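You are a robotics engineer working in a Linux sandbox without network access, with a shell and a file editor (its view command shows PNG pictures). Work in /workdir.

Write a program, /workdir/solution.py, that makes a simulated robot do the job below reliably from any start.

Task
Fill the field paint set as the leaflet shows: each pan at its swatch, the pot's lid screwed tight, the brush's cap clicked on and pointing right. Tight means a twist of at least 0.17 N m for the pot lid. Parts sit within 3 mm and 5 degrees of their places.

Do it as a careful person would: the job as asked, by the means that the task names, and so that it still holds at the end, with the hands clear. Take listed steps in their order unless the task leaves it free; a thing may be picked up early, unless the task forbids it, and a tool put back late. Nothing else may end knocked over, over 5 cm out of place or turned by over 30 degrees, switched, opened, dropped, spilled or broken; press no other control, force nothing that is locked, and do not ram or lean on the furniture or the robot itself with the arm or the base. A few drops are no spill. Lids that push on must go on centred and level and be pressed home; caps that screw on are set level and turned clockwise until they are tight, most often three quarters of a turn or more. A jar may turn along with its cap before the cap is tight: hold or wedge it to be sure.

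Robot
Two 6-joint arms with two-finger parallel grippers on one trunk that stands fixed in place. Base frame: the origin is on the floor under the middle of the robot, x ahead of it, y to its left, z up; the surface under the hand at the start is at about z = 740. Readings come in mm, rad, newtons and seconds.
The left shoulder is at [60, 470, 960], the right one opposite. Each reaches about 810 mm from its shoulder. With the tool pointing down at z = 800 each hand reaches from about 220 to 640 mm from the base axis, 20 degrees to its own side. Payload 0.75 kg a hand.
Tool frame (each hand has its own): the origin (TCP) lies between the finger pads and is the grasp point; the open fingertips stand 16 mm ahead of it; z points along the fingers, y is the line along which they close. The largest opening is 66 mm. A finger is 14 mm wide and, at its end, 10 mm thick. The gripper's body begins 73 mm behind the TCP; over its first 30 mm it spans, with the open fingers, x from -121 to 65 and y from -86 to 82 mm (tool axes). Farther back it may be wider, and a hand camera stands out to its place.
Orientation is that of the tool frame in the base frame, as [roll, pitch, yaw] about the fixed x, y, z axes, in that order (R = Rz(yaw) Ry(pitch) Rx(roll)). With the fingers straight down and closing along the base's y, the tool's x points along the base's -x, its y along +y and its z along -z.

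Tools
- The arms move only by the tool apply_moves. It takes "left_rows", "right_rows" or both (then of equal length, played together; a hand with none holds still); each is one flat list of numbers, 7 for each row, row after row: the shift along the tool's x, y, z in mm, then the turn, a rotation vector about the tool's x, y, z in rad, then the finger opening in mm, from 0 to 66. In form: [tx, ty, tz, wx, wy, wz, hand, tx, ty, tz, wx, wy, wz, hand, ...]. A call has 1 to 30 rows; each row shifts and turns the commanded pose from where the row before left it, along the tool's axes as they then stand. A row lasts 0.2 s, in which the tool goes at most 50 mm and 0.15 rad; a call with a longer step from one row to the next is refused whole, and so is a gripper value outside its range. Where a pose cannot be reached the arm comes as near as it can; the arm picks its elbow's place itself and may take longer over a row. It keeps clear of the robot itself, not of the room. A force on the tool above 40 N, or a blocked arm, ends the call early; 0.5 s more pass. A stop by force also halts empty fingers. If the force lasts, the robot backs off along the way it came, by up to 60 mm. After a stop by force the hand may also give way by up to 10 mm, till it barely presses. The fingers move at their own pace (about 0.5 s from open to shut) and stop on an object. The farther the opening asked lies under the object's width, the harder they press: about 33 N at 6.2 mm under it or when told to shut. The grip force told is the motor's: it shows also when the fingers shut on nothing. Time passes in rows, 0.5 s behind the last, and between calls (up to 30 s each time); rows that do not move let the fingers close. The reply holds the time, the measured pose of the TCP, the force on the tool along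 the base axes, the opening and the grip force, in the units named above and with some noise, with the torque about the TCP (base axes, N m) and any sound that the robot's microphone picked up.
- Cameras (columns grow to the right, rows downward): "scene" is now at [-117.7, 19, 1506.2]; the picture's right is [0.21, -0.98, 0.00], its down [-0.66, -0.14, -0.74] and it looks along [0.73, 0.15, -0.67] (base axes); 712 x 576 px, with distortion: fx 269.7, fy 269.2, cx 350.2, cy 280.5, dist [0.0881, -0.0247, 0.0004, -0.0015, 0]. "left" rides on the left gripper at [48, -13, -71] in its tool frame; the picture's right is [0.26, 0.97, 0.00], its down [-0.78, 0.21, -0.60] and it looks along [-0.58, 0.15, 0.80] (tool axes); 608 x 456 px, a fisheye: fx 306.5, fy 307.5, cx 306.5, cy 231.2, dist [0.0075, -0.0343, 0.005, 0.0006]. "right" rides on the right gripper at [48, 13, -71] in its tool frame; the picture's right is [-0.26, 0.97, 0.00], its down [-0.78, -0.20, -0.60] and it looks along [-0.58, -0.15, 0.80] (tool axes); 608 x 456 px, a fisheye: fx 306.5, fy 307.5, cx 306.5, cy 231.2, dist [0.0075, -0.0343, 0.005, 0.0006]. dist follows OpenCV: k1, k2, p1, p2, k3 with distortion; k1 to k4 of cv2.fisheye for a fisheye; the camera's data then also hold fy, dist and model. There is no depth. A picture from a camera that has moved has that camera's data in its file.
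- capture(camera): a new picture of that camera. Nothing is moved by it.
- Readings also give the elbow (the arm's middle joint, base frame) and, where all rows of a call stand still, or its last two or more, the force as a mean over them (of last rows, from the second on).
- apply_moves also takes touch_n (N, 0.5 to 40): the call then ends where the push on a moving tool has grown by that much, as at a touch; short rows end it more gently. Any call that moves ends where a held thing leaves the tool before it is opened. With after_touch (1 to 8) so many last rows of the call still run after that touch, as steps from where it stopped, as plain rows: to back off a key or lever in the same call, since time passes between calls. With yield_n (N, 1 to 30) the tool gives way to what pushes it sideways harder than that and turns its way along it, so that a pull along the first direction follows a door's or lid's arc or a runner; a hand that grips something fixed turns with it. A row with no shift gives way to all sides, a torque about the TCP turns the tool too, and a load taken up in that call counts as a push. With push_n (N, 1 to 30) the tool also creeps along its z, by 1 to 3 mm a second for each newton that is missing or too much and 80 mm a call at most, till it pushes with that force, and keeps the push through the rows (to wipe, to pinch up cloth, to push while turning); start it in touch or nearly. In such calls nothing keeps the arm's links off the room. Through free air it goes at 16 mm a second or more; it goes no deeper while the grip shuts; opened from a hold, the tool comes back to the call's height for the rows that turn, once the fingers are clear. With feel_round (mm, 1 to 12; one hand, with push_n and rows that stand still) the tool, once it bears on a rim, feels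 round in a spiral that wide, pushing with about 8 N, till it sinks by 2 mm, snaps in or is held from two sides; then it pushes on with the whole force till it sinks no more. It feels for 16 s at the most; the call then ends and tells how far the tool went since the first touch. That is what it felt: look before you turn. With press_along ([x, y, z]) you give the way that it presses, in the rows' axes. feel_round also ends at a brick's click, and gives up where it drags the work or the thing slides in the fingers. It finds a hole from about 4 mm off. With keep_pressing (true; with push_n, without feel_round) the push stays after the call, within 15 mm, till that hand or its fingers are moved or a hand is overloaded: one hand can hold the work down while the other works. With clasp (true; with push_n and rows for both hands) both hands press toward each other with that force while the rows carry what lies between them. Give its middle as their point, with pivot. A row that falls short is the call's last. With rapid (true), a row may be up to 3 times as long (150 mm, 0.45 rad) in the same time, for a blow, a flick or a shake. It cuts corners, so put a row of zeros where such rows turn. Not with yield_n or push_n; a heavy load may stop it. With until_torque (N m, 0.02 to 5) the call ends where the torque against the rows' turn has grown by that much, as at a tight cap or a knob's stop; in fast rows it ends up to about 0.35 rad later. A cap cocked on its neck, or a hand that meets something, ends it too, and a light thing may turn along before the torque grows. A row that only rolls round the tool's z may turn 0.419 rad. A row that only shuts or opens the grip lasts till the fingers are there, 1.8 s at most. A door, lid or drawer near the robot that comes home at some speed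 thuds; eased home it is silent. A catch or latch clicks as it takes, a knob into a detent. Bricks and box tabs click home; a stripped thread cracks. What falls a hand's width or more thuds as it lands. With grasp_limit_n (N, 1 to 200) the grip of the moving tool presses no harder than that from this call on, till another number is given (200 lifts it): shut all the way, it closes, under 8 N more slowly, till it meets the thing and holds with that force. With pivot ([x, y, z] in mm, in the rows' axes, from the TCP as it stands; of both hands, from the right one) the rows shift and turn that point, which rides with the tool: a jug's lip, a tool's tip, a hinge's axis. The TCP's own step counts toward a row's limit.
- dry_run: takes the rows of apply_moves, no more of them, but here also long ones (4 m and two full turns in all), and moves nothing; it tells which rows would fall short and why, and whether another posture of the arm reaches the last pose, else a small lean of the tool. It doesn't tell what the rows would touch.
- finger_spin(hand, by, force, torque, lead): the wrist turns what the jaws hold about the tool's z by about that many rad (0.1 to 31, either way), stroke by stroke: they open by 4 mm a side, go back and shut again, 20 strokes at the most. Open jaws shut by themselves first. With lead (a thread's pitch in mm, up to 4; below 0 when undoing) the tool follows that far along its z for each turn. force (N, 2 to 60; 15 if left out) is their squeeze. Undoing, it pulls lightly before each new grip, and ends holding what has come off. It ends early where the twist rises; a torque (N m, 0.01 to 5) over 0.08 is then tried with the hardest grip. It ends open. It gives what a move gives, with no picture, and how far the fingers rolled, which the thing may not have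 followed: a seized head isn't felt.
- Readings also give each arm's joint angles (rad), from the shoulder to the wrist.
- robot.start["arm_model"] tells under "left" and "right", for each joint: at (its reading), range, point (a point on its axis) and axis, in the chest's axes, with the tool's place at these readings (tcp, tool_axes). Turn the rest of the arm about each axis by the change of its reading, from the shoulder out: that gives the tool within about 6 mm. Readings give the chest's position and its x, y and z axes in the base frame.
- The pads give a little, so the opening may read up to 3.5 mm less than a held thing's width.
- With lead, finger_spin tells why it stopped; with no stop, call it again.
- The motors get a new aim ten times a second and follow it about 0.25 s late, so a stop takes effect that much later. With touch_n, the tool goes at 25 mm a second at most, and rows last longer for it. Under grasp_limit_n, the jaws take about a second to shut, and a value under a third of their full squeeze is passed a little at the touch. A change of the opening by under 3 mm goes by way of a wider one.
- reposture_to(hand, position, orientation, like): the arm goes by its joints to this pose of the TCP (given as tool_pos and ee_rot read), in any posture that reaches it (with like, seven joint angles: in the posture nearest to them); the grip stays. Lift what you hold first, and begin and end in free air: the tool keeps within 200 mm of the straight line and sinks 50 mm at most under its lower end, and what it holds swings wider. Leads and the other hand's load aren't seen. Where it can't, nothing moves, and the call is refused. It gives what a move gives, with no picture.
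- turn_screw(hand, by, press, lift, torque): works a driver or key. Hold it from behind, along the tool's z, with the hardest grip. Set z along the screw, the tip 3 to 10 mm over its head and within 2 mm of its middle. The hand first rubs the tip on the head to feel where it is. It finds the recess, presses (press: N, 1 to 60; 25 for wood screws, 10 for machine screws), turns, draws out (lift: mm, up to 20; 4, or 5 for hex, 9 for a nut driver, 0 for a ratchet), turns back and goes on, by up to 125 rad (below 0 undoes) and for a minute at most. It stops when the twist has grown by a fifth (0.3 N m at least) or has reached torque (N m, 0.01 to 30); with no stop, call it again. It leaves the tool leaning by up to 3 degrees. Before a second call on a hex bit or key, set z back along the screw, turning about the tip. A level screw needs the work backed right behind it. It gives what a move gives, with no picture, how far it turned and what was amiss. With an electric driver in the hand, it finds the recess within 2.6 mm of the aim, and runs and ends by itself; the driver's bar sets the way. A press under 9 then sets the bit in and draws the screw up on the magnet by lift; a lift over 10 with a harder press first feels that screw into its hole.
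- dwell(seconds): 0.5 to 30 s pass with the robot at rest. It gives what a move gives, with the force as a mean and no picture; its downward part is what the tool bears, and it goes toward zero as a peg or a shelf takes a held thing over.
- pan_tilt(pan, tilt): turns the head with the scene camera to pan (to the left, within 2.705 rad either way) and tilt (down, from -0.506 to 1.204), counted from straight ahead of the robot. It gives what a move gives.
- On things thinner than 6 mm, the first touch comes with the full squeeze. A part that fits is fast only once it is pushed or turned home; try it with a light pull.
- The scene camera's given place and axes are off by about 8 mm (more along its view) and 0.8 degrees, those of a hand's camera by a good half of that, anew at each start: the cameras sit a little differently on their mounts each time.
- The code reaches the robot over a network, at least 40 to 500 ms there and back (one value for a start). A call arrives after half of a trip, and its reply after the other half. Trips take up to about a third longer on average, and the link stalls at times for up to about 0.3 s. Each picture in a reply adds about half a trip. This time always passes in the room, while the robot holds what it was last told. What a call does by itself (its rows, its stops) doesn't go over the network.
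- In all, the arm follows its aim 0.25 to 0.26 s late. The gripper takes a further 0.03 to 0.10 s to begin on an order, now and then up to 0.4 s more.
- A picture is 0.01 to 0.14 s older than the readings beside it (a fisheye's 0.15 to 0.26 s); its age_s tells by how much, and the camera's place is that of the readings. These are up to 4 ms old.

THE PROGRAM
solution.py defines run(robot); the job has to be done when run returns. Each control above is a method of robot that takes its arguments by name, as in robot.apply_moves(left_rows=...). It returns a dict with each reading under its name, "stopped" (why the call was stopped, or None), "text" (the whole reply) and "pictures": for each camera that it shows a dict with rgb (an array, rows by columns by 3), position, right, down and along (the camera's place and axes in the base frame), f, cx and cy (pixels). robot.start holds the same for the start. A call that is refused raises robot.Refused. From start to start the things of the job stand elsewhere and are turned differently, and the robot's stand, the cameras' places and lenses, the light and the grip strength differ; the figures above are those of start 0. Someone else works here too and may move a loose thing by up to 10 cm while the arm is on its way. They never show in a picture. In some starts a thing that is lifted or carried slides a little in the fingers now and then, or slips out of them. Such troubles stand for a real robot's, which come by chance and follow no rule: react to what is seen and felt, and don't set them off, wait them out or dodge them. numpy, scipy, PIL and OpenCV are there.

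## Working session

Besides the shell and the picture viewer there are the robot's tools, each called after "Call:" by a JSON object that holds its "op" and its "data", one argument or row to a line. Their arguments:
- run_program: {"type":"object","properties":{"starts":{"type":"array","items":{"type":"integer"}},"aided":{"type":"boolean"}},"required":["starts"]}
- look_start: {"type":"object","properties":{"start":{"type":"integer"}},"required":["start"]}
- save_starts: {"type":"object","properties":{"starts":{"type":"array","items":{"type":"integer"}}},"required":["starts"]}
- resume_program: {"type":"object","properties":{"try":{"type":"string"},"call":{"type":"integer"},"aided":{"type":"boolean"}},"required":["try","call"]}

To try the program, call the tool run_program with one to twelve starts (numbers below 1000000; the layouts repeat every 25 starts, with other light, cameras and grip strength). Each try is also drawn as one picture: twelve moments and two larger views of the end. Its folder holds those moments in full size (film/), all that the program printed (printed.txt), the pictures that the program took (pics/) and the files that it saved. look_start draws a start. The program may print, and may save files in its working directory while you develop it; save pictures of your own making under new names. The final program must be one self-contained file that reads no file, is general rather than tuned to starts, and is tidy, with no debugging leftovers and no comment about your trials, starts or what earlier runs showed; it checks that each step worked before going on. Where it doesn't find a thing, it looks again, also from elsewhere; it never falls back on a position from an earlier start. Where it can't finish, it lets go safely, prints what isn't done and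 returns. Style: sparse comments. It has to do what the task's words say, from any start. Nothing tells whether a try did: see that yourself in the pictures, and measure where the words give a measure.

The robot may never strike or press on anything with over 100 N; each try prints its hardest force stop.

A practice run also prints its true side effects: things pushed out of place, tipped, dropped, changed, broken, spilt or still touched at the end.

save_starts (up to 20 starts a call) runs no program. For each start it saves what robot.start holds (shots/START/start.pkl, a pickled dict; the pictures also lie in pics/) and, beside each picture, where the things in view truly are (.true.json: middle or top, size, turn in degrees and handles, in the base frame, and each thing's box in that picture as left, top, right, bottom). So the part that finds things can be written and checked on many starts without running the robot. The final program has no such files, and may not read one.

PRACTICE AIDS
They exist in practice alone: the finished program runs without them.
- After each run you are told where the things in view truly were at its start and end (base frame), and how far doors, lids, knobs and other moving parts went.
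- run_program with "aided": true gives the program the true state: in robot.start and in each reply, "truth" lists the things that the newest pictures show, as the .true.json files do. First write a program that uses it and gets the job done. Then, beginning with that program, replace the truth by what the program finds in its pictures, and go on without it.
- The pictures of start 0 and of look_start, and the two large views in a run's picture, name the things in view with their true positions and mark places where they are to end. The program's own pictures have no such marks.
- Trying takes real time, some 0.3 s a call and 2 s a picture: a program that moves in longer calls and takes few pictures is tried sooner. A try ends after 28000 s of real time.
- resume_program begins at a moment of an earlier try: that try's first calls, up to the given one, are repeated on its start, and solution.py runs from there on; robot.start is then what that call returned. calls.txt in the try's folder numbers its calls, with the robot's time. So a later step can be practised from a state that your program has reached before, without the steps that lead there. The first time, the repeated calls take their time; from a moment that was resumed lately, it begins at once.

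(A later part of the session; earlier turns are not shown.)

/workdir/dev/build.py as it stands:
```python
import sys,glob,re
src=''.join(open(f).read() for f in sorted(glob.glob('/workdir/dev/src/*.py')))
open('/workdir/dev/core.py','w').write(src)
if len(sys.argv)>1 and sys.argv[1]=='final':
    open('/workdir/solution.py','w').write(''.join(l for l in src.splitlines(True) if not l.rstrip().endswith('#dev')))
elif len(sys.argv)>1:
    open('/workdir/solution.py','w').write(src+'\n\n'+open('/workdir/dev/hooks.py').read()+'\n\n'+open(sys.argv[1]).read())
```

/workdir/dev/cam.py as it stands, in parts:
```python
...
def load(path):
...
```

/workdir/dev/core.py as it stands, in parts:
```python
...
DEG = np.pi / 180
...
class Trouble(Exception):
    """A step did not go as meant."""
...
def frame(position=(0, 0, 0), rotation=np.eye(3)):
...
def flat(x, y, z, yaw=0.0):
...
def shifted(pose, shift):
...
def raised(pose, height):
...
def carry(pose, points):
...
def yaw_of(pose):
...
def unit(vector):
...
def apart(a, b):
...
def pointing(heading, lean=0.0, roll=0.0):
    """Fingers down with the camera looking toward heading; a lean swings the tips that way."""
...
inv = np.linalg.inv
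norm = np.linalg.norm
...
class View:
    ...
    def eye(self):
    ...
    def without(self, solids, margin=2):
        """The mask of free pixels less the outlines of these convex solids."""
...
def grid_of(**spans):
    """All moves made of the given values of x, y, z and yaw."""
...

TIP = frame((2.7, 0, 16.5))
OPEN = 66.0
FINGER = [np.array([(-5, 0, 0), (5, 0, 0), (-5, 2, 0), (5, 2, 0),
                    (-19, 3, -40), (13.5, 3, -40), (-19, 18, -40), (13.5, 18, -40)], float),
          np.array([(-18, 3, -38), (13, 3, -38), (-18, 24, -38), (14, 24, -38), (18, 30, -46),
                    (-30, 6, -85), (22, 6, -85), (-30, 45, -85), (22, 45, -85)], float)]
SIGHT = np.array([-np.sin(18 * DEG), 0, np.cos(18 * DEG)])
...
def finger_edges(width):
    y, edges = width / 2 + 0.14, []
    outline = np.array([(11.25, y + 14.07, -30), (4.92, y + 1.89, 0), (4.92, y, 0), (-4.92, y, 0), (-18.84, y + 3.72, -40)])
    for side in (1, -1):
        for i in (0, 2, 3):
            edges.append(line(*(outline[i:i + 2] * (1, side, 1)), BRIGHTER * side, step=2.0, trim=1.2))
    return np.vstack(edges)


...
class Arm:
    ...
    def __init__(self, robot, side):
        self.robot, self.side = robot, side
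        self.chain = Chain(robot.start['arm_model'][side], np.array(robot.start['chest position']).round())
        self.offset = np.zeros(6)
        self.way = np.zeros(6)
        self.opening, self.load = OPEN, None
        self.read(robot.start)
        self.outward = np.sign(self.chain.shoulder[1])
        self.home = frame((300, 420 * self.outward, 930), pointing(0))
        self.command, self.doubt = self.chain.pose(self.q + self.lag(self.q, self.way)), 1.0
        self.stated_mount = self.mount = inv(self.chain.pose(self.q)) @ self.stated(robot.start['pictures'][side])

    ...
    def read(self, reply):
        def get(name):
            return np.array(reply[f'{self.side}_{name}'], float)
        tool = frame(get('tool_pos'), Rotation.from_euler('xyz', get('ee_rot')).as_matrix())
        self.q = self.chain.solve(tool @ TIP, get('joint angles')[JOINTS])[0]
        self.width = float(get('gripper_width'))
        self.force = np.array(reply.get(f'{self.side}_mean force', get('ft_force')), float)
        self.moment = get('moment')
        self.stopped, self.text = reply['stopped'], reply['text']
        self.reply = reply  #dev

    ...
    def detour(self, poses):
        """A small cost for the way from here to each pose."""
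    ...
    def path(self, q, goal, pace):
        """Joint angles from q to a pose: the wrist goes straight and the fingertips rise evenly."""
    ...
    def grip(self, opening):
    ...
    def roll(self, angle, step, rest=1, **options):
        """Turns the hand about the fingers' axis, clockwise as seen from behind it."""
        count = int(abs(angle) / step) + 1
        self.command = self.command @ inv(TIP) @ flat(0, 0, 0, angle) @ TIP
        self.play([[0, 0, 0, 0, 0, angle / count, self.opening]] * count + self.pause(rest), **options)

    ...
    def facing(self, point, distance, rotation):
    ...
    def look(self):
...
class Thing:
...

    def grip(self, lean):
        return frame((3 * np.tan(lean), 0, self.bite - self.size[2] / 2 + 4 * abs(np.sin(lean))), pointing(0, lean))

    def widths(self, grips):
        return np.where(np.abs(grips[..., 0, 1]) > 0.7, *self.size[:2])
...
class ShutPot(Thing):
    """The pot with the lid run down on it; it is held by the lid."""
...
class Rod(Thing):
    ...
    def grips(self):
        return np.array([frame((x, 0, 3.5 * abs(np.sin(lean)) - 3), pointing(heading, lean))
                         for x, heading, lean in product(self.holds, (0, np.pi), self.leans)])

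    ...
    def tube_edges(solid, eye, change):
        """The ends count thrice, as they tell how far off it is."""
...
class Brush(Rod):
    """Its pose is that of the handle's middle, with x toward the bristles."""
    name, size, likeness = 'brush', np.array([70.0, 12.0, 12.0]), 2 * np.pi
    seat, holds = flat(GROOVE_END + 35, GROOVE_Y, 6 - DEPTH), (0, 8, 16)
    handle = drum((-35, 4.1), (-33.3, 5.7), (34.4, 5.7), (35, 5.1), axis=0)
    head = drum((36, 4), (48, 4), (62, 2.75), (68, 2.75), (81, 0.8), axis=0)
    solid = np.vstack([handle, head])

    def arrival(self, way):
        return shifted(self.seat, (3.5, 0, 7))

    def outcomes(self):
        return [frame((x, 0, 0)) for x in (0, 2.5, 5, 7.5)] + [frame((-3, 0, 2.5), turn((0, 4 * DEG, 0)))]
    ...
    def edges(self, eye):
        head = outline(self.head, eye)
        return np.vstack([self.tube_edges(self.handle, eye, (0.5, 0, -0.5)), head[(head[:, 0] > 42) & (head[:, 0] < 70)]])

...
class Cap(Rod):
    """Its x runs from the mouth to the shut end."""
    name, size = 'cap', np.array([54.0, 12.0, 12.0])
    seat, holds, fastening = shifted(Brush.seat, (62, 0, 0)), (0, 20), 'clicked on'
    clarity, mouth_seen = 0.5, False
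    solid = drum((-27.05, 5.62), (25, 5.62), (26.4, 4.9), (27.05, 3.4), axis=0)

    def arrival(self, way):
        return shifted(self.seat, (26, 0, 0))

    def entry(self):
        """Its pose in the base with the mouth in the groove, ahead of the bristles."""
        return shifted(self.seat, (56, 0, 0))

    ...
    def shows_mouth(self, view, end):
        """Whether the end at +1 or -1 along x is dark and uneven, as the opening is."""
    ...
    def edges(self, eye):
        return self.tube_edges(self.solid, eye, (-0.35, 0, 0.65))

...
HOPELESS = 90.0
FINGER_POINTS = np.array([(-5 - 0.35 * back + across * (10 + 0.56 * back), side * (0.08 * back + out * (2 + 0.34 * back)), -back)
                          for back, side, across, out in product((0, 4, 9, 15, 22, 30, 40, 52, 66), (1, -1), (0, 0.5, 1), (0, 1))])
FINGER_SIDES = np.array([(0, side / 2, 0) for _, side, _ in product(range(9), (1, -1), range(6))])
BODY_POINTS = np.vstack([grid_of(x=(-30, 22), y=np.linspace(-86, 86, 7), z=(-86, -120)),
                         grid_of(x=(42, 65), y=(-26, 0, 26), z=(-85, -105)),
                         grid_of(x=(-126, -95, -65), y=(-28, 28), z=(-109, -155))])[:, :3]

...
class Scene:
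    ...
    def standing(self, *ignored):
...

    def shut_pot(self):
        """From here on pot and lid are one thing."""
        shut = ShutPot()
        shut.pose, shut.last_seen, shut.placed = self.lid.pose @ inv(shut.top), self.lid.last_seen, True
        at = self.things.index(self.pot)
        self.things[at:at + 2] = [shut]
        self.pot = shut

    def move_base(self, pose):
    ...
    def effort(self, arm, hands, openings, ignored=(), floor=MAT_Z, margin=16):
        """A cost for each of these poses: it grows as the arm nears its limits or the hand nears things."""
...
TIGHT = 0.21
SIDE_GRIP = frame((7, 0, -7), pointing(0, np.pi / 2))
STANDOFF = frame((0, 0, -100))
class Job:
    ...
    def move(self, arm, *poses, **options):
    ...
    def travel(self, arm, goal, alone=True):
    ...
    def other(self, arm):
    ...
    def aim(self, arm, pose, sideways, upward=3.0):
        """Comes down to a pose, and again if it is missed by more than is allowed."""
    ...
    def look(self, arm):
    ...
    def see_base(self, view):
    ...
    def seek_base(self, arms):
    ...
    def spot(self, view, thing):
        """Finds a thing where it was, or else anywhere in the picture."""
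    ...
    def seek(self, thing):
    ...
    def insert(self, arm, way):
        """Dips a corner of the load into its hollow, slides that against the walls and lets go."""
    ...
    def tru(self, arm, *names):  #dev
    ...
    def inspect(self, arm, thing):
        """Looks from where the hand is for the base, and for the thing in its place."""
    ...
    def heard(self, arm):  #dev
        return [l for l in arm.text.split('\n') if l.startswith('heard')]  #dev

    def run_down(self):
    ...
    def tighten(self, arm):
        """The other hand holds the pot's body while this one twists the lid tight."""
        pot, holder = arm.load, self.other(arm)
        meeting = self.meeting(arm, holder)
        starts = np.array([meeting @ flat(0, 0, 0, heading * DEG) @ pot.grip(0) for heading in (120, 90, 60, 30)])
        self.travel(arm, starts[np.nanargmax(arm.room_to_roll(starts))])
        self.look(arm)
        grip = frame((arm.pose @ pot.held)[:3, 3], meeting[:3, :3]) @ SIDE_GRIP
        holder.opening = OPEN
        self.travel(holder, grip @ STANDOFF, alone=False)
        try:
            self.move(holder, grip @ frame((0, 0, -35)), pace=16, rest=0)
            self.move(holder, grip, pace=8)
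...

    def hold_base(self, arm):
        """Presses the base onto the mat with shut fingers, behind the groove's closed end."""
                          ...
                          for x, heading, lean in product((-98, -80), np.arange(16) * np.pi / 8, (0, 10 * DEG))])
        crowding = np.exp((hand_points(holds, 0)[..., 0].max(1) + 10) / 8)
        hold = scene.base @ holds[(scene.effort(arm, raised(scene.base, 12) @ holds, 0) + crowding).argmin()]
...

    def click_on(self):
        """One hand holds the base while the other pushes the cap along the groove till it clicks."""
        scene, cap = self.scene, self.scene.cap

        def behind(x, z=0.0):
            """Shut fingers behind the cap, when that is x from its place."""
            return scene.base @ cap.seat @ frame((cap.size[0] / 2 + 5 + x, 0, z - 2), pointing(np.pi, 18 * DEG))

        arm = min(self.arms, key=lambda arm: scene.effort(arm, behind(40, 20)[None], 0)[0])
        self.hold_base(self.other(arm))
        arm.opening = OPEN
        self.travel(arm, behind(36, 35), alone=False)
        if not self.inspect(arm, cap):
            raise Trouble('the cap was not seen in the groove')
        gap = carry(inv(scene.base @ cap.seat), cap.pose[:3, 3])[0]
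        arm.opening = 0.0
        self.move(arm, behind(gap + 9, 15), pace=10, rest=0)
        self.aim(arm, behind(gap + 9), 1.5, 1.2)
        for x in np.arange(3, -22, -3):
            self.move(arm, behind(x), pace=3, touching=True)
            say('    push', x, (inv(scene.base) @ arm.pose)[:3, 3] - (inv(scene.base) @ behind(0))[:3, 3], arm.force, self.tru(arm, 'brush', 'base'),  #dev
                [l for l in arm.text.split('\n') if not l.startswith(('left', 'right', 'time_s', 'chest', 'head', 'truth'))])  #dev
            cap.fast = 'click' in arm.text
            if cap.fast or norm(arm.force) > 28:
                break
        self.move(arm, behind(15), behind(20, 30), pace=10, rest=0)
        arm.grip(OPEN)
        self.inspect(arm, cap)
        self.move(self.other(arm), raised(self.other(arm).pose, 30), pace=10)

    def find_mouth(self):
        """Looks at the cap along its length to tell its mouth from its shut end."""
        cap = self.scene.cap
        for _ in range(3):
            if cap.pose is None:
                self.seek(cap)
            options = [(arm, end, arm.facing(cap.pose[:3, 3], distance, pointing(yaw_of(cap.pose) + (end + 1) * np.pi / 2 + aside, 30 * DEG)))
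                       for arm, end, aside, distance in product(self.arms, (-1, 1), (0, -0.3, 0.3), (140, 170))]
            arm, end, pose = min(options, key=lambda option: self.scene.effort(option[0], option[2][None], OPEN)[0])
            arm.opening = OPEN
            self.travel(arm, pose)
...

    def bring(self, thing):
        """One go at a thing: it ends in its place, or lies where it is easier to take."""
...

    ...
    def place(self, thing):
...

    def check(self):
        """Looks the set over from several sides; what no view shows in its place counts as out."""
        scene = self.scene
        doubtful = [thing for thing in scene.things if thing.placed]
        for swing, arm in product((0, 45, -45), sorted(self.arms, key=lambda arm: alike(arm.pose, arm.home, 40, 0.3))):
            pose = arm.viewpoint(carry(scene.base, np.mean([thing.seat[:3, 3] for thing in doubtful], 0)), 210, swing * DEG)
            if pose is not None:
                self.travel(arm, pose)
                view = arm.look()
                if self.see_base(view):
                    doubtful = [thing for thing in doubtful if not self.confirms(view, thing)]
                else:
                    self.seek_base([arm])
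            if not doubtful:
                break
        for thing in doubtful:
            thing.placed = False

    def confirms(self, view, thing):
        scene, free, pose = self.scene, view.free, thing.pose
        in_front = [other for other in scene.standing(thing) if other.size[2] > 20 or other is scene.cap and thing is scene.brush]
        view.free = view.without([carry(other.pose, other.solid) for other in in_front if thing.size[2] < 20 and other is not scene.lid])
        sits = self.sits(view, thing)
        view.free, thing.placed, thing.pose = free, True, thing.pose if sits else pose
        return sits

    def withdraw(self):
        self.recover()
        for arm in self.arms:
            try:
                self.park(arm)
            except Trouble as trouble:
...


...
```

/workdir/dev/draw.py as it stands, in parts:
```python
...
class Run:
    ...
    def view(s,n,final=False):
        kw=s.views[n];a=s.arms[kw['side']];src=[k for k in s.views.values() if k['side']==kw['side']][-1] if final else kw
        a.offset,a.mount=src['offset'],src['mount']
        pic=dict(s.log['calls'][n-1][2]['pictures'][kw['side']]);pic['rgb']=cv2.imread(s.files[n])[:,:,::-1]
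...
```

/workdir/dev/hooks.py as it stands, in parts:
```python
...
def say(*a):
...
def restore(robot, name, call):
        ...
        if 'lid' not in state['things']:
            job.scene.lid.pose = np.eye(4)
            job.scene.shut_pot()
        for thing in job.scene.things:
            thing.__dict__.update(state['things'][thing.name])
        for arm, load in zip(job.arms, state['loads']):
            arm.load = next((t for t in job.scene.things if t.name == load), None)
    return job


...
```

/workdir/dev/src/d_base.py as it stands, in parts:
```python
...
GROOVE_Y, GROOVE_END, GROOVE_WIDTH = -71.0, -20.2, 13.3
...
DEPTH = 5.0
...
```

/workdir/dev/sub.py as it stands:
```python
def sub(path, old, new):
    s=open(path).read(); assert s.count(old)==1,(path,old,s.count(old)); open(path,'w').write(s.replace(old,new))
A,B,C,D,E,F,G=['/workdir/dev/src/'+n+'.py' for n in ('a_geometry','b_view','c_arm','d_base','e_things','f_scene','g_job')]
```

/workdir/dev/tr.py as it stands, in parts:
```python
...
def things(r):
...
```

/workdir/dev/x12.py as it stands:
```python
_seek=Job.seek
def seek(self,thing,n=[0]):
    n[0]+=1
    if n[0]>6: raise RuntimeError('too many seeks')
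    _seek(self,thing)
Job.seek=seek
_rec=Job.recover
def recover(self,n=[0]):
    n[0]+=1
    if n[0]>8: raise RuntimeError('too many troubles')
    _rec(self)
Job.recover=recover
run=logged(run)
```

```bash
cd /workdir/dev; export OMP_NUM_THREADS=1 OPENBLAS_NUM_THREADS=1; cat > e5.py <<'E'
from sub import *
import re
# hand frame at the middle of the pads
sub(C,"TIP = frame((2.7, 0, 16.5))\n","TIP = frame((0, 0, 16.5))\n")
sub(C,"""FINGER = [np.array([(-5, 0, 0), (5, 0, 0), (-5, 2, 0), (5, 2, 0),
                    (-19, 3, -40), (13.5, 3, -40), (-19, 18, -40), (13.5, 18, -40)], float),
          np.array([(-18, 3, -38), (13, 3, -38), (-18, 24, -38), (14, 24, -38), (18, 30, -46),
                    (-30, 6, -85), (22, 6, -85), (-30, 45, -85), (22, 45, -85)], float)]""",
"""FINGER = [np.array([(-2.3, 0, 0), (7.7, 0, 0), (-2.3, 2, 0), (7.7, 2, 0),
                    (-16.3, 3, -40), (16.2, 3, -40), (-16.3, 18, -40), (16.2, 18, -40)]),
          np.array([(-15.3, 3, -38), (15.7, 3, -38), (-15.3, 24, -38), (16.7, 24, -38), (20.7, 30, -46),
                    (-27.3, 6, -85), (24.7, 6, -85), (-27.3, 45, -85), (24.7, 45, -85)])]""")
sub(C,"[(11.25, y + 14.07, -30), (4.92, y + 1.89, 0), (4.92, y, 0), (-4.92, y, 0), (-18.84, y + 3.72, -40)]",
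      "[(13.95, y + 14.07, -30), (7.62, y + 1.89, 0), (7.62, y, 0), (-2.22, y, 0), (-16.14, y + 3.72, -40)]")
sub(C,"self.command = self.command @ inv(TIP) @ flat(0, 0, 0, angle) @ TIP","self.command = self.command @ flat(0, 0, 0, angle)")
sub(F,"""FINGER_POINTS = np.array([(-5 - 0.35 * back + across * (10 + 0.56 * back), side * (0.08 * back + out * (2 + 0.34 * back)), -back)
                          for back, side, across, out in product((0, 4, 9, 15, 22, 30, 40, 52, 66), (1, -1), (0, 0.5, 1), (0, 1))])""",
"""FINGER_POINTS = np.array([(x, side * y, -back) for back, side in product((0, 4, 9, 15, 22, 30, 40, 52, 66), (1, -1))
                          for x in (-max(7, 2.3 + 0.35 * back), 0, 7 + 0.22 * back) for y in (0, max(10, 2 + 0.42 * back))])""")
sub(F,"grid_of(x=(-30, 22), y","grid_of(x=(-27, 25), y")
sub(F,"x=(42, 65), y","x=(45, 68), y")
sub(F,"x=(-126, -95, -65)","x=(-123, -92, -62)")
sub(E,"self.bite - self.size[2] / 2 + 4 * abs(np.sin(lean))","self.bite - self.size[2] / 2 + 7 * abs(np.sin(lean))")
sub(E,"""    def grip(self, lean):
        return super().grip(lean) @ frame(TIP[:3, 3] * (1, 0, 0))

""","")
sub(E,"3.5 * abs(np.sin(lean)) - 3)","6.5 * abs(np.sin(lean)) - 3)")
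sub(G,"SIDE_GRIP = frame((7, 0, -7), pointing(0, np.pi / 2))","SIDE_GRIP = frame((14, 0, -6), pointing(0, np.pi / 2))")
sub(G,"grip @ frame((0, 0, -35))","grip @ frame((0, 0, -42))")
# capped brush
open(E,'a').write('''

class CappedBrush(Brush):
    """The brush with its cap clicked on."""
    top, clarity = frame((62, 0, 0)), 0.6
    solid = np.vstack([Brush.handle, carry(top, Cap.solid)])

    def arrival(self, way):
        return shifted(self.seat, (2, 0, 7))

    def edges(self, eye):
        edges = self.tube_edges(self.solid, eye, Brush.tint)
        edges[edges[:, 0] > 35, 6:] = Cap.tint
        return edges
''')
sub(E,"self.tube_edges(self.handle, eye, (0.5, 0, -0.5))","self.tube_edges(self.handle, eye, self.tint)")
sub(E,"self.tube_edges(self.solid, eye, (-0.35, 0, 0.65))","self.tube_edges(self.solid, eye, self.tint)")
sub(E,"    seat, holds = flat(GROOVE_END + 35, GROOVE_Y, 6 - DEPTH), (0, 8, 16)\n","    seat, holds, tint = flat(GROOVE_END + 35, GROOVE_Y, 6 - DEPTH), (0, 7, 13), (0.5, 0, -0.5)\n")
sub(E,"    clarity, mouth_seen = 0.5, False\n","    tint, clarity, mouth_seen = (-0.35, 0, 0.65), 0.45, False\n")
sub(F,'''    def shut_pot(self):
        """From here on pot and lid are one thing."""
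        shut = ShutPot()
        shut.pose, shut.last_seen, shut.placed = self.lid.pose @ inv(shut.top), self.lid.last_seen, True
        at = self.things.index(self.pot)
        self.things[at:at + 2] = [shut]
        self.pot = shut
''','''    def join(self, part, whole):
        """From here on a part and its lid or cap are one thing, which stands in its place."""
        whole.pose, whole.last_seen, whole.placed = self.base @ whole.seat, part.last_seen, True
        at = self.things.index(part)
        self.things[at:at + 2] = [whole]
        return whole
''')
sub(G,"""            scene.shut_pot()
            self.place(scene.pot)
        if self.place(scene.brush):
            self.place(scene.cap)
""","""            scene.pot = scene.join(scene.pot, ShutPot())
            self.place(scene.pot)
        if self.place(scene.brush) and scene.cap in scene.things and self.place(scene.cap):
            scene.brush = scene.join(scene.brush, CappedBrush())
""")
s=open(G).read()
a=s.index("    def click_on(self):");b=s.index("    def bring(self, thing):")
s=s[:a]+'''    def click_on(self):
        """One hand holds the base while the other pushes the cap along the groove till it snaps."""
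        scene, cap = self.scene, self.scene.cap

        def behind(x, y=0.0, z=0.0):
            """Shut fingers just above the base and behind the cap, when that is x from its place."""
            return scene.base @ cap.seat @ frame((cap.size[0] / 2 + 7 + x, y, z + 1), pointing(np.pi, 10 * DEG))

        arm = min(self.arms, key=lambda arm: scene.effort(arm, np.array([behind(40, 0, 20), behind(-15, 0, 20)]), 0).sum())
        holder = self.other(arm)
        self.hold_base(holder)
        arm.opening = OPEN
        self.travel(arm, behind(36, 0, 35), alone=False)
        if not self.inspect(arm, cap):
            raise Trouble('the cap was not seen in the groove')
        gap = carry(inv(scene.base @ cap.seat), cap.pose[:3, 3])[0]
        arm.opening = 0.0
        self.move(arm, behind(gap + 9, 0, 15), pace=10, rest=0)
        self.aim(arm, behind(gap + 9), 1.5, 1.0)
        trim, arm.sounds = np.zeros(2), ''
        for x in [x for x in (16, 8) if x < gap + 9] + list(range(3, -24, -2)):
            self.move(arm, behind(x, *trim), pace=3, touching=True)
            off = (arm.pose - behind(0))[:3, 3] @ scene.base[:3, :3]
            say('    push', x, off, trim, arm.force @ scene.base[:3, :3], self.tru(arm, 'brush', 'base'), arm.sounds)  #dev
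            trim = np.clip(trim - 0.6 * off[1:], -6, 6)
            if 'snap' in arm.sounds or norm(arm.force) > 31:
                break
        self.move(arm, behind(off[0] + 12), behind(off[0] + 20, 0, 35), pace=8, rest=0)
        cap.fast = 'snap' in arm.sounds
        self.move(holder, raised(holder.pose, 30), pace=10)
        arm.opening = holder.opening = OPEN
        if not cap.fast:
            raise Trouble('the cap did not snap on')

    def look_closely(self, point, angles):
        """A near view of a point, by the arm and from the heading and lean that come easiest."""
        options = []
        for arm in self.arms:
            poses = np.array([arm.facing(point, distance, pointing(*angle)) for angle, distance in product(angles, (135, 150))])
            costs = self.scene.effort(arm, poses, OPEN) + arm.detour(poses) + [0, 0.5] * len(angles)
            options.append((costs.min(), arm, poses[costs.argmin()]))
        cost, arm, pose = min(options, key=lambda option: option[0])
        if cost > HOPELESS:
            raise Trouble(f'no hand can look closely at {point.round()}')
        arm.opening = OPEN
        self.travel(arm, pose)
        return arm.look()

    def find_mouth(self):
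        """Looks at the cap along its length to tell its mouth from its shut end."""
        cap = self.scene.cap
        for _ in range(3):
            if cap.pose is None:
                self.seek(cap)
            headings = [yaw_of(cap.pose) + end + aside for end, aside in product((0, np.pi), (0, -0.3, 0.3))]
            view = self.look_closely(cap.pose[:3, 3], [(heading, 30 * DEG) for heading in headings])
            self.spot(view, cap)
            toward = None if cap.pose is None else unit(carry(inv(cap.pose), view.eye))[0]
            if toward is not None and abs(toward) > 0.5:
                if cap.shows_mouth(view, np.sign(toward)) == (toward > 0):
                    cap.pose = cap.pose @ flat(0, 0, 0, np.pi)
                cap.mouth_seen = True
                return
        raise Trouble("the cap's mouth was not made out")

'''+s[b:]
a=s.index("    def check(self):");b=s.index("    def withdraw(self):")
s=s[:a]+'''    def check(self):
        """Looks the set over from near by; what is not seen in its place from any of three sides counts as out."""
        scene = self.scene
        doubtful = [thing for thing in scene.things if thing.placed]
        while doubtful:
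            thing = doubtful[0]
            for heading in (0, 55, -55):
                group = [other.pose[:3, 3] for other in doubtful if apart(other.pose, thing.pose) < (10 if heading else 75)]
                angles = [((heading + aside) * DEG, lean * DEG) for aside, lean in product((0, 20, -20), (0, 12, 24, 36))]
                view = self.look_closely(np.mean(group, 0), angles)
                if self.see_base(view):
                    doubtful = [other for other in doubtful if not self.confirms(view, other)]
                else:
                    self.seek_base([view.arm])
                if thing not in doubtful:
                    break
            else:
                thing.placed = False
                doubtful.remove(thing)

    def confirms(self, view, thing):
        free, pose = view.free, thing.pose
        if norm(view.eye - pose[:3, 3]) > 168:
            return False
        tall = [other for other in self.scene.standing(thing) if other.size[2] > 20 and apart(other.pose, pose) > 10]
        view.free = view.without([carry(other.pose, other.solid) for other in tall])
        sits = self.sits(view, thing)
        view.free, thing.placed, thing.pose = free, True, thing.pose if sits else pose
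        return sits

'''+s[b:]
open(G,'w').write(s)
sub(G,"[..., 0].max(1) + 10) / 8)","[..., 0].max(1) + 25) / 8)")
sub(C,"        self.opening, self.load = OPEN, None\n","        self.opening, self.load, self.sounds = OPEN, None, ''\n")
sub(C,"""        self.stopped, self.text = reply['stopped'], reply['text']
""","""        self.stopped = reply['stopped']
        self.sounds += str(reply.get('heard', ''))
""")
sub(G,"[l for l in arm.text.split('\\n') if l.startswith('heard')]","arm.reply.get('heard', '')")
sub('/workdir/dev/draw.py',"a.offset,a.mount=src['offset'],src['mount']","a.offset,a.mount=src['offset'],frame((2.7*(int(s.dir.split('/')[-1][:3])<25),0,0))@src['mount']")
sub('/workdir/dev/hooks.py',"""            job.scene.lid.pose = np.eye(4)
            job.scene.shut_pot()
""","""            job.scene.pot = job.scene.join(job.scene.pot, ShutPot())
        if 'cap' not in state['things']:
            job.scene.brush = job.scene.join(job.scene.brush, CappedBrush())
""")
E
python e5.py && python build.py && cat p5.py | head -40; python - <<'E'
import pickle
L=pickle.load(open('/workdir/runs/024_start0/log.pkl','rb'))
print([repr(c[2]['heard']) for c in L['calls'] if 'heard' in c[2]])
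E
```

```text
from p1 import *
for s in range(int(sys.argv[1]),25,2):
    S=scene(s);out=''
    for th in S.things[:14]: th.pose=S.base@th.seat;th.placed=True
    th=S.cap
    if abs(wrap(yaw_of(th.pose)))>1.5: th.pose=th.pose@flat(0,0,0,np.pi)
    for k in range(3):
        c,a,g,rest=S.plan(th);out+=f" {a.side[0].upper()} lean {slant(g)/DEG:.0f} hold {g[0,3]:.0f} {'fwd' if g[0,0]>0 else 'rev'} cost {c:.0f} |"
        if rest is None: break
        th.pose=rest
    print(s,out,flush=True)
["'snap'"]
```

```bash
cd /workdir/dev; export OMP_NUM_THREADS=1 OPENBLAS_NUM_THREADS=1; cat p1.py
```

```text
from t5 import *
from truth import truth
import types
def scene(s):
    R=types.SimpleNamespace(start=pickle.load(open(f'/workdir/shots/{s}/start.pkl','rb')))
    arms=[Arm(R,h) for h in('left','right')];S=Scene(arms);T=truth(s);t=T['paint set base']
    S.base=flat(*t['centre'][:2],BASE_Z,t['yaw']*DEG)
    for th in S.things: th.pose=tpose(th,T)[0]
    S.note_furniture();return S
if __name__=='__main__':
  for s in range(int(sys.argv[1]),25,2):
    S=scene(s);out='';t0=time.time()
    for th in S.things:
        for k in range(4):
            try: c,a,g,rest=S.plan(th)
            except Trouble: out+=' FAIL';break
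            out+=f" {th.name[:2] if k==0 else '>'}{a.side[0].upper()}{slant(g)/DEG:.0f}:{c:.0f}"+("w" if th in S.pans and th.widths(g)<25 else "")+("s" if th.skew(g)>.1 else "")
            if rest is None: break
            th.pose=rest
        th.pose=S.base@th.seat;th.placed=True
    print(s,out,f'{time.time()-t0:.0f}s',flush=True)
```

```bash
cd /workdir/dev; export OMP_NUM_THREADS=1 OPENBLAS_NUM_THREADS=1; (timeout 570 python p1.py 0 > o1.txt 2>&1 & timeout 570 python p1.py 1 > o2.txt 2>&1; wait); sort -n o1.txt o2.txt
```

```text
0  yeL24:14w orL31:11 reL24:14w >L8:4 piR8:14 >L16:6 puL24:8 blR24:17w >L16:6 teL8:4 grL45:49ws >L8:4 brL8:5 erR38:17 miL8:3 poR0:2 liR0:3 brL0:3 caL0:14 >L0:6 64s
1  yeL38:26s >L8:3 orR31:10 reL31:22s >L8:4 piR16:8 puR24:7 blR16:7 teL16:6 grR38:19w >R8:4 brL24:9 erR8:3 miL0:4 poR0:3 liR0:3 brL0:3 caL0:20 >L24:13 38s
2  yeR38:22w >L8:5 orR16:5 reL31:12 piR8:4 puR16:4 blR24:7 teL24:11 grR8:4 brR31:10 erR8:3 miL0:3 poR8:3 liR0:3 brL16:4 caL0:19 >R24:10 22s
3  yeL31:13 orR24:7 reL24:8 piR16:4 puR16:4 blR24:15w >R8:4 teL16:6 grR31:16w >R8:4 brL24:10 erR8:3 miL0:3 poR0:3 liR0:3 brL8:4 caL0:26 >L31:18 39s
4  yeR45:21w >R8:3 orR16:5 reL16:17w >R16:5 piR8:4 puR16:7 blR16:5 teL16:5 grR31:17w >R8:4 brL24:7 erL31:23s >R8:4 miL0:19 >L31:12 poR0:3 liR0:3 brL24:9 caL0:14 >L8:6 52s
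5  yeL31:12 orL24:10 reL24:14w >L8:4 piR8:15 >L16:6 puL24:11 blR24:6 teL0:5 grL31:14 brL8:6 erR0:4 miL0:3 poR0:3 liR0:3 brL0:3 caL0:15 >L8:8 34s
6  yeL45:20 >L8:4 orR31:9 reL16:8 piR16:5 puR24:6 blR24:7 teL8:5 grR38:16 brL24:8 erR8:3 miL8:3 poR0:3 liR0:3 brL0:3 caL0:20 >L24:12 29s
7  yeL38:18 >L8:3 orR24:8 reL24:8 piR16:5 puR24:6 blR24:6 teL8:5 grR38:18w >R8:4 brL16:7 erR16:4 miL8:3 poR0:2 liR0:3 brL0:3 caL0:20 >L24:13 30s
8  yeR24:13w orR16:4 reL31:12 piR8:4 puR8:5 blR8:4 teL16:7 grR16:14w >R8:4 brR24:6 erR8:3 miL0:3 poR8:3 liR0:3 brL8:4 caL0:18 >R24:8 34s
9  yeR24:11w orR8:4 reR31:12 piR8:4 puR8:4 blR8:4 teL16:7 grR24:6 brR16:5 erR8:3 miL16:4 poR0:3 liR0:3 brL8:4 caL0:17 >R16:8 20s
10  yeL45:27s >L8:4 orR24:7 reL24:9 piR16:4 puR24:15w >R8:4 blR16:4 teL16:6 grR38:18w >R8:4 brL24:11 erR8:3 miL8:3 poR0:3 liR0:3 brL8:4 caL0:23 >R31:14 43s
11  yeL38:26s >L8:3 orR31:10 reL24:10 piR16:6 puL31:12 blR16:12w >R8:4 teL16:6 grR38:19w >R8:4 brR31:10 erR8:3 miL8:3 poR0:2 liR0:3 brL0:3 caL0:20 >L24:13 41s
12  yeR24:13w orR16:4 reL31:15w >L8:4 piR8:4 puR8:4 blR8:4 teL16:6 grR16:9 brR24:6 erR8:3 miL45:29s >L16:4 poR8:3 liR0:3 brL8:4 caL0:18 >R24:8 34s
13  yeR24:12w orR16:5 reL24:10 piR8:4 puR8:4 blR8:4 teL16:6 grR24:14w >R8:4 brR24:6 erR8:3 miL0:3 poR0:3 liR0:3 brL8:4 caL0:17 >R16:8 34s
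14  yeL24:11 orR0:17 >R31:10 reL16:8 piR16:6 puR24:6 blR24:14w >R8:4 teL8:6 grL38:21w >L16:6 brL24:8 erR8:4 miL0:3 poR0:3 liR0:3 brL0:3 caL0:20 >L24:13 32s
15  yeR38:15 orR24:7 reL38:18w >L0:5 piR16:5 puR24:5 blR8:4 teL24:8 grR24:9 brL31:15 erR8:4 miL0:4 poR0:3 liR0:3 brL8:4 caL0:25 >L31:18 24s
16  yeL38:26s >L8:4 orR31:11 reL31:16w >L0:4 piR16:6 puR24:7 blR24:6 teL16:11 grR24:5 brL24:9 erR8:3 miL0:3 poR0:3 liR0:3 brL0:3 caL0:20 >L24:13 19s
17  yeL38:25s >L8:3 orR31:9 reL31:16w >L8:4 piR16:5 puR24:7 blR16:5 teL16:6 grR24:8 brL24:9 erR8:3 miL8:4 poR0:3 liR0:3 brL8:4 caL0:26 >L31:18 25s
18  yeR45:42ws >R38:16 orR31:10 reL31:14 piR16:5 puR24:9 blR16:4 teL16:6 grR24:6 brL24:11 erR24:5 miL0:3 poR0:3 liR0:3 brL0:3 caL0:20 >L24:12 33s
19  yeR31:12 orR16:4 reR38:15 piR8:4 puR8:4 blR8:4 teR24:7 grR24:6 brR24:6 erR31:25s >R8:3 miL8:3 poR0:3 liR0:3 brL8:4 caL0:18 >R24:9 32s
20  yeL24:14w orR31:11 reL24:14w >L8:4 piR24:6 puR16:6 blR31:16w >R8:4 teL8:4 grR38:18w >R8:4 brL8:5 erR8:3 miL0:3 poR0:3 liR0:3 brL0:3 caL0:17 >L16:10 57s
21  yeR31:19w orR16:5 reL38:18w >L0:5 piR8:4 puR16:4 blR8:6 teL16:8 grR16:12w >R8:4 brR24:9 erR16:7 miL8:4 poR0:3 liR0:3 brL8:4 caL0:18 >R24:9 26s
22  yeR38:16 orR24:7 reL31:17w >L0:5 piR16:4 puR24:10 blR16:4 teL16:6 grR31:16w >R8:4 brL24:10 erR16:4 miL8:3 poR0:3 liR0:3 brL8:4 caL31:23 >R0:6 33s
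23  yeL38:26s >L8:4 orR24:6 reL31:13 piR16:5 puR24:6 blR24:5 teL16:6 grR31:17w >R8:4 brL24:10 erR8:3 miL0:3 poR8:3 liR0:3 brL8:4 caL0:22 >R31:13 40s
24  yeL38:19w >L8:3 orL31:11 reL24:13w >L8:4 piR31:10 puL31:15w >L8:4 blR24:16w >R24:6 teL0:5 grL45:29ws >L8:5 brL16:6 erR31:9 miL0:3 poR0:3 liR0:3 brL0:3 caL0:17 >L16:10 32s
```

```bash
cd /workdir/dev; python build.py x12.py; python -c "import sys; sys.path.insert(0,'/workdir'); import solution"
```

```text
(no output)
```

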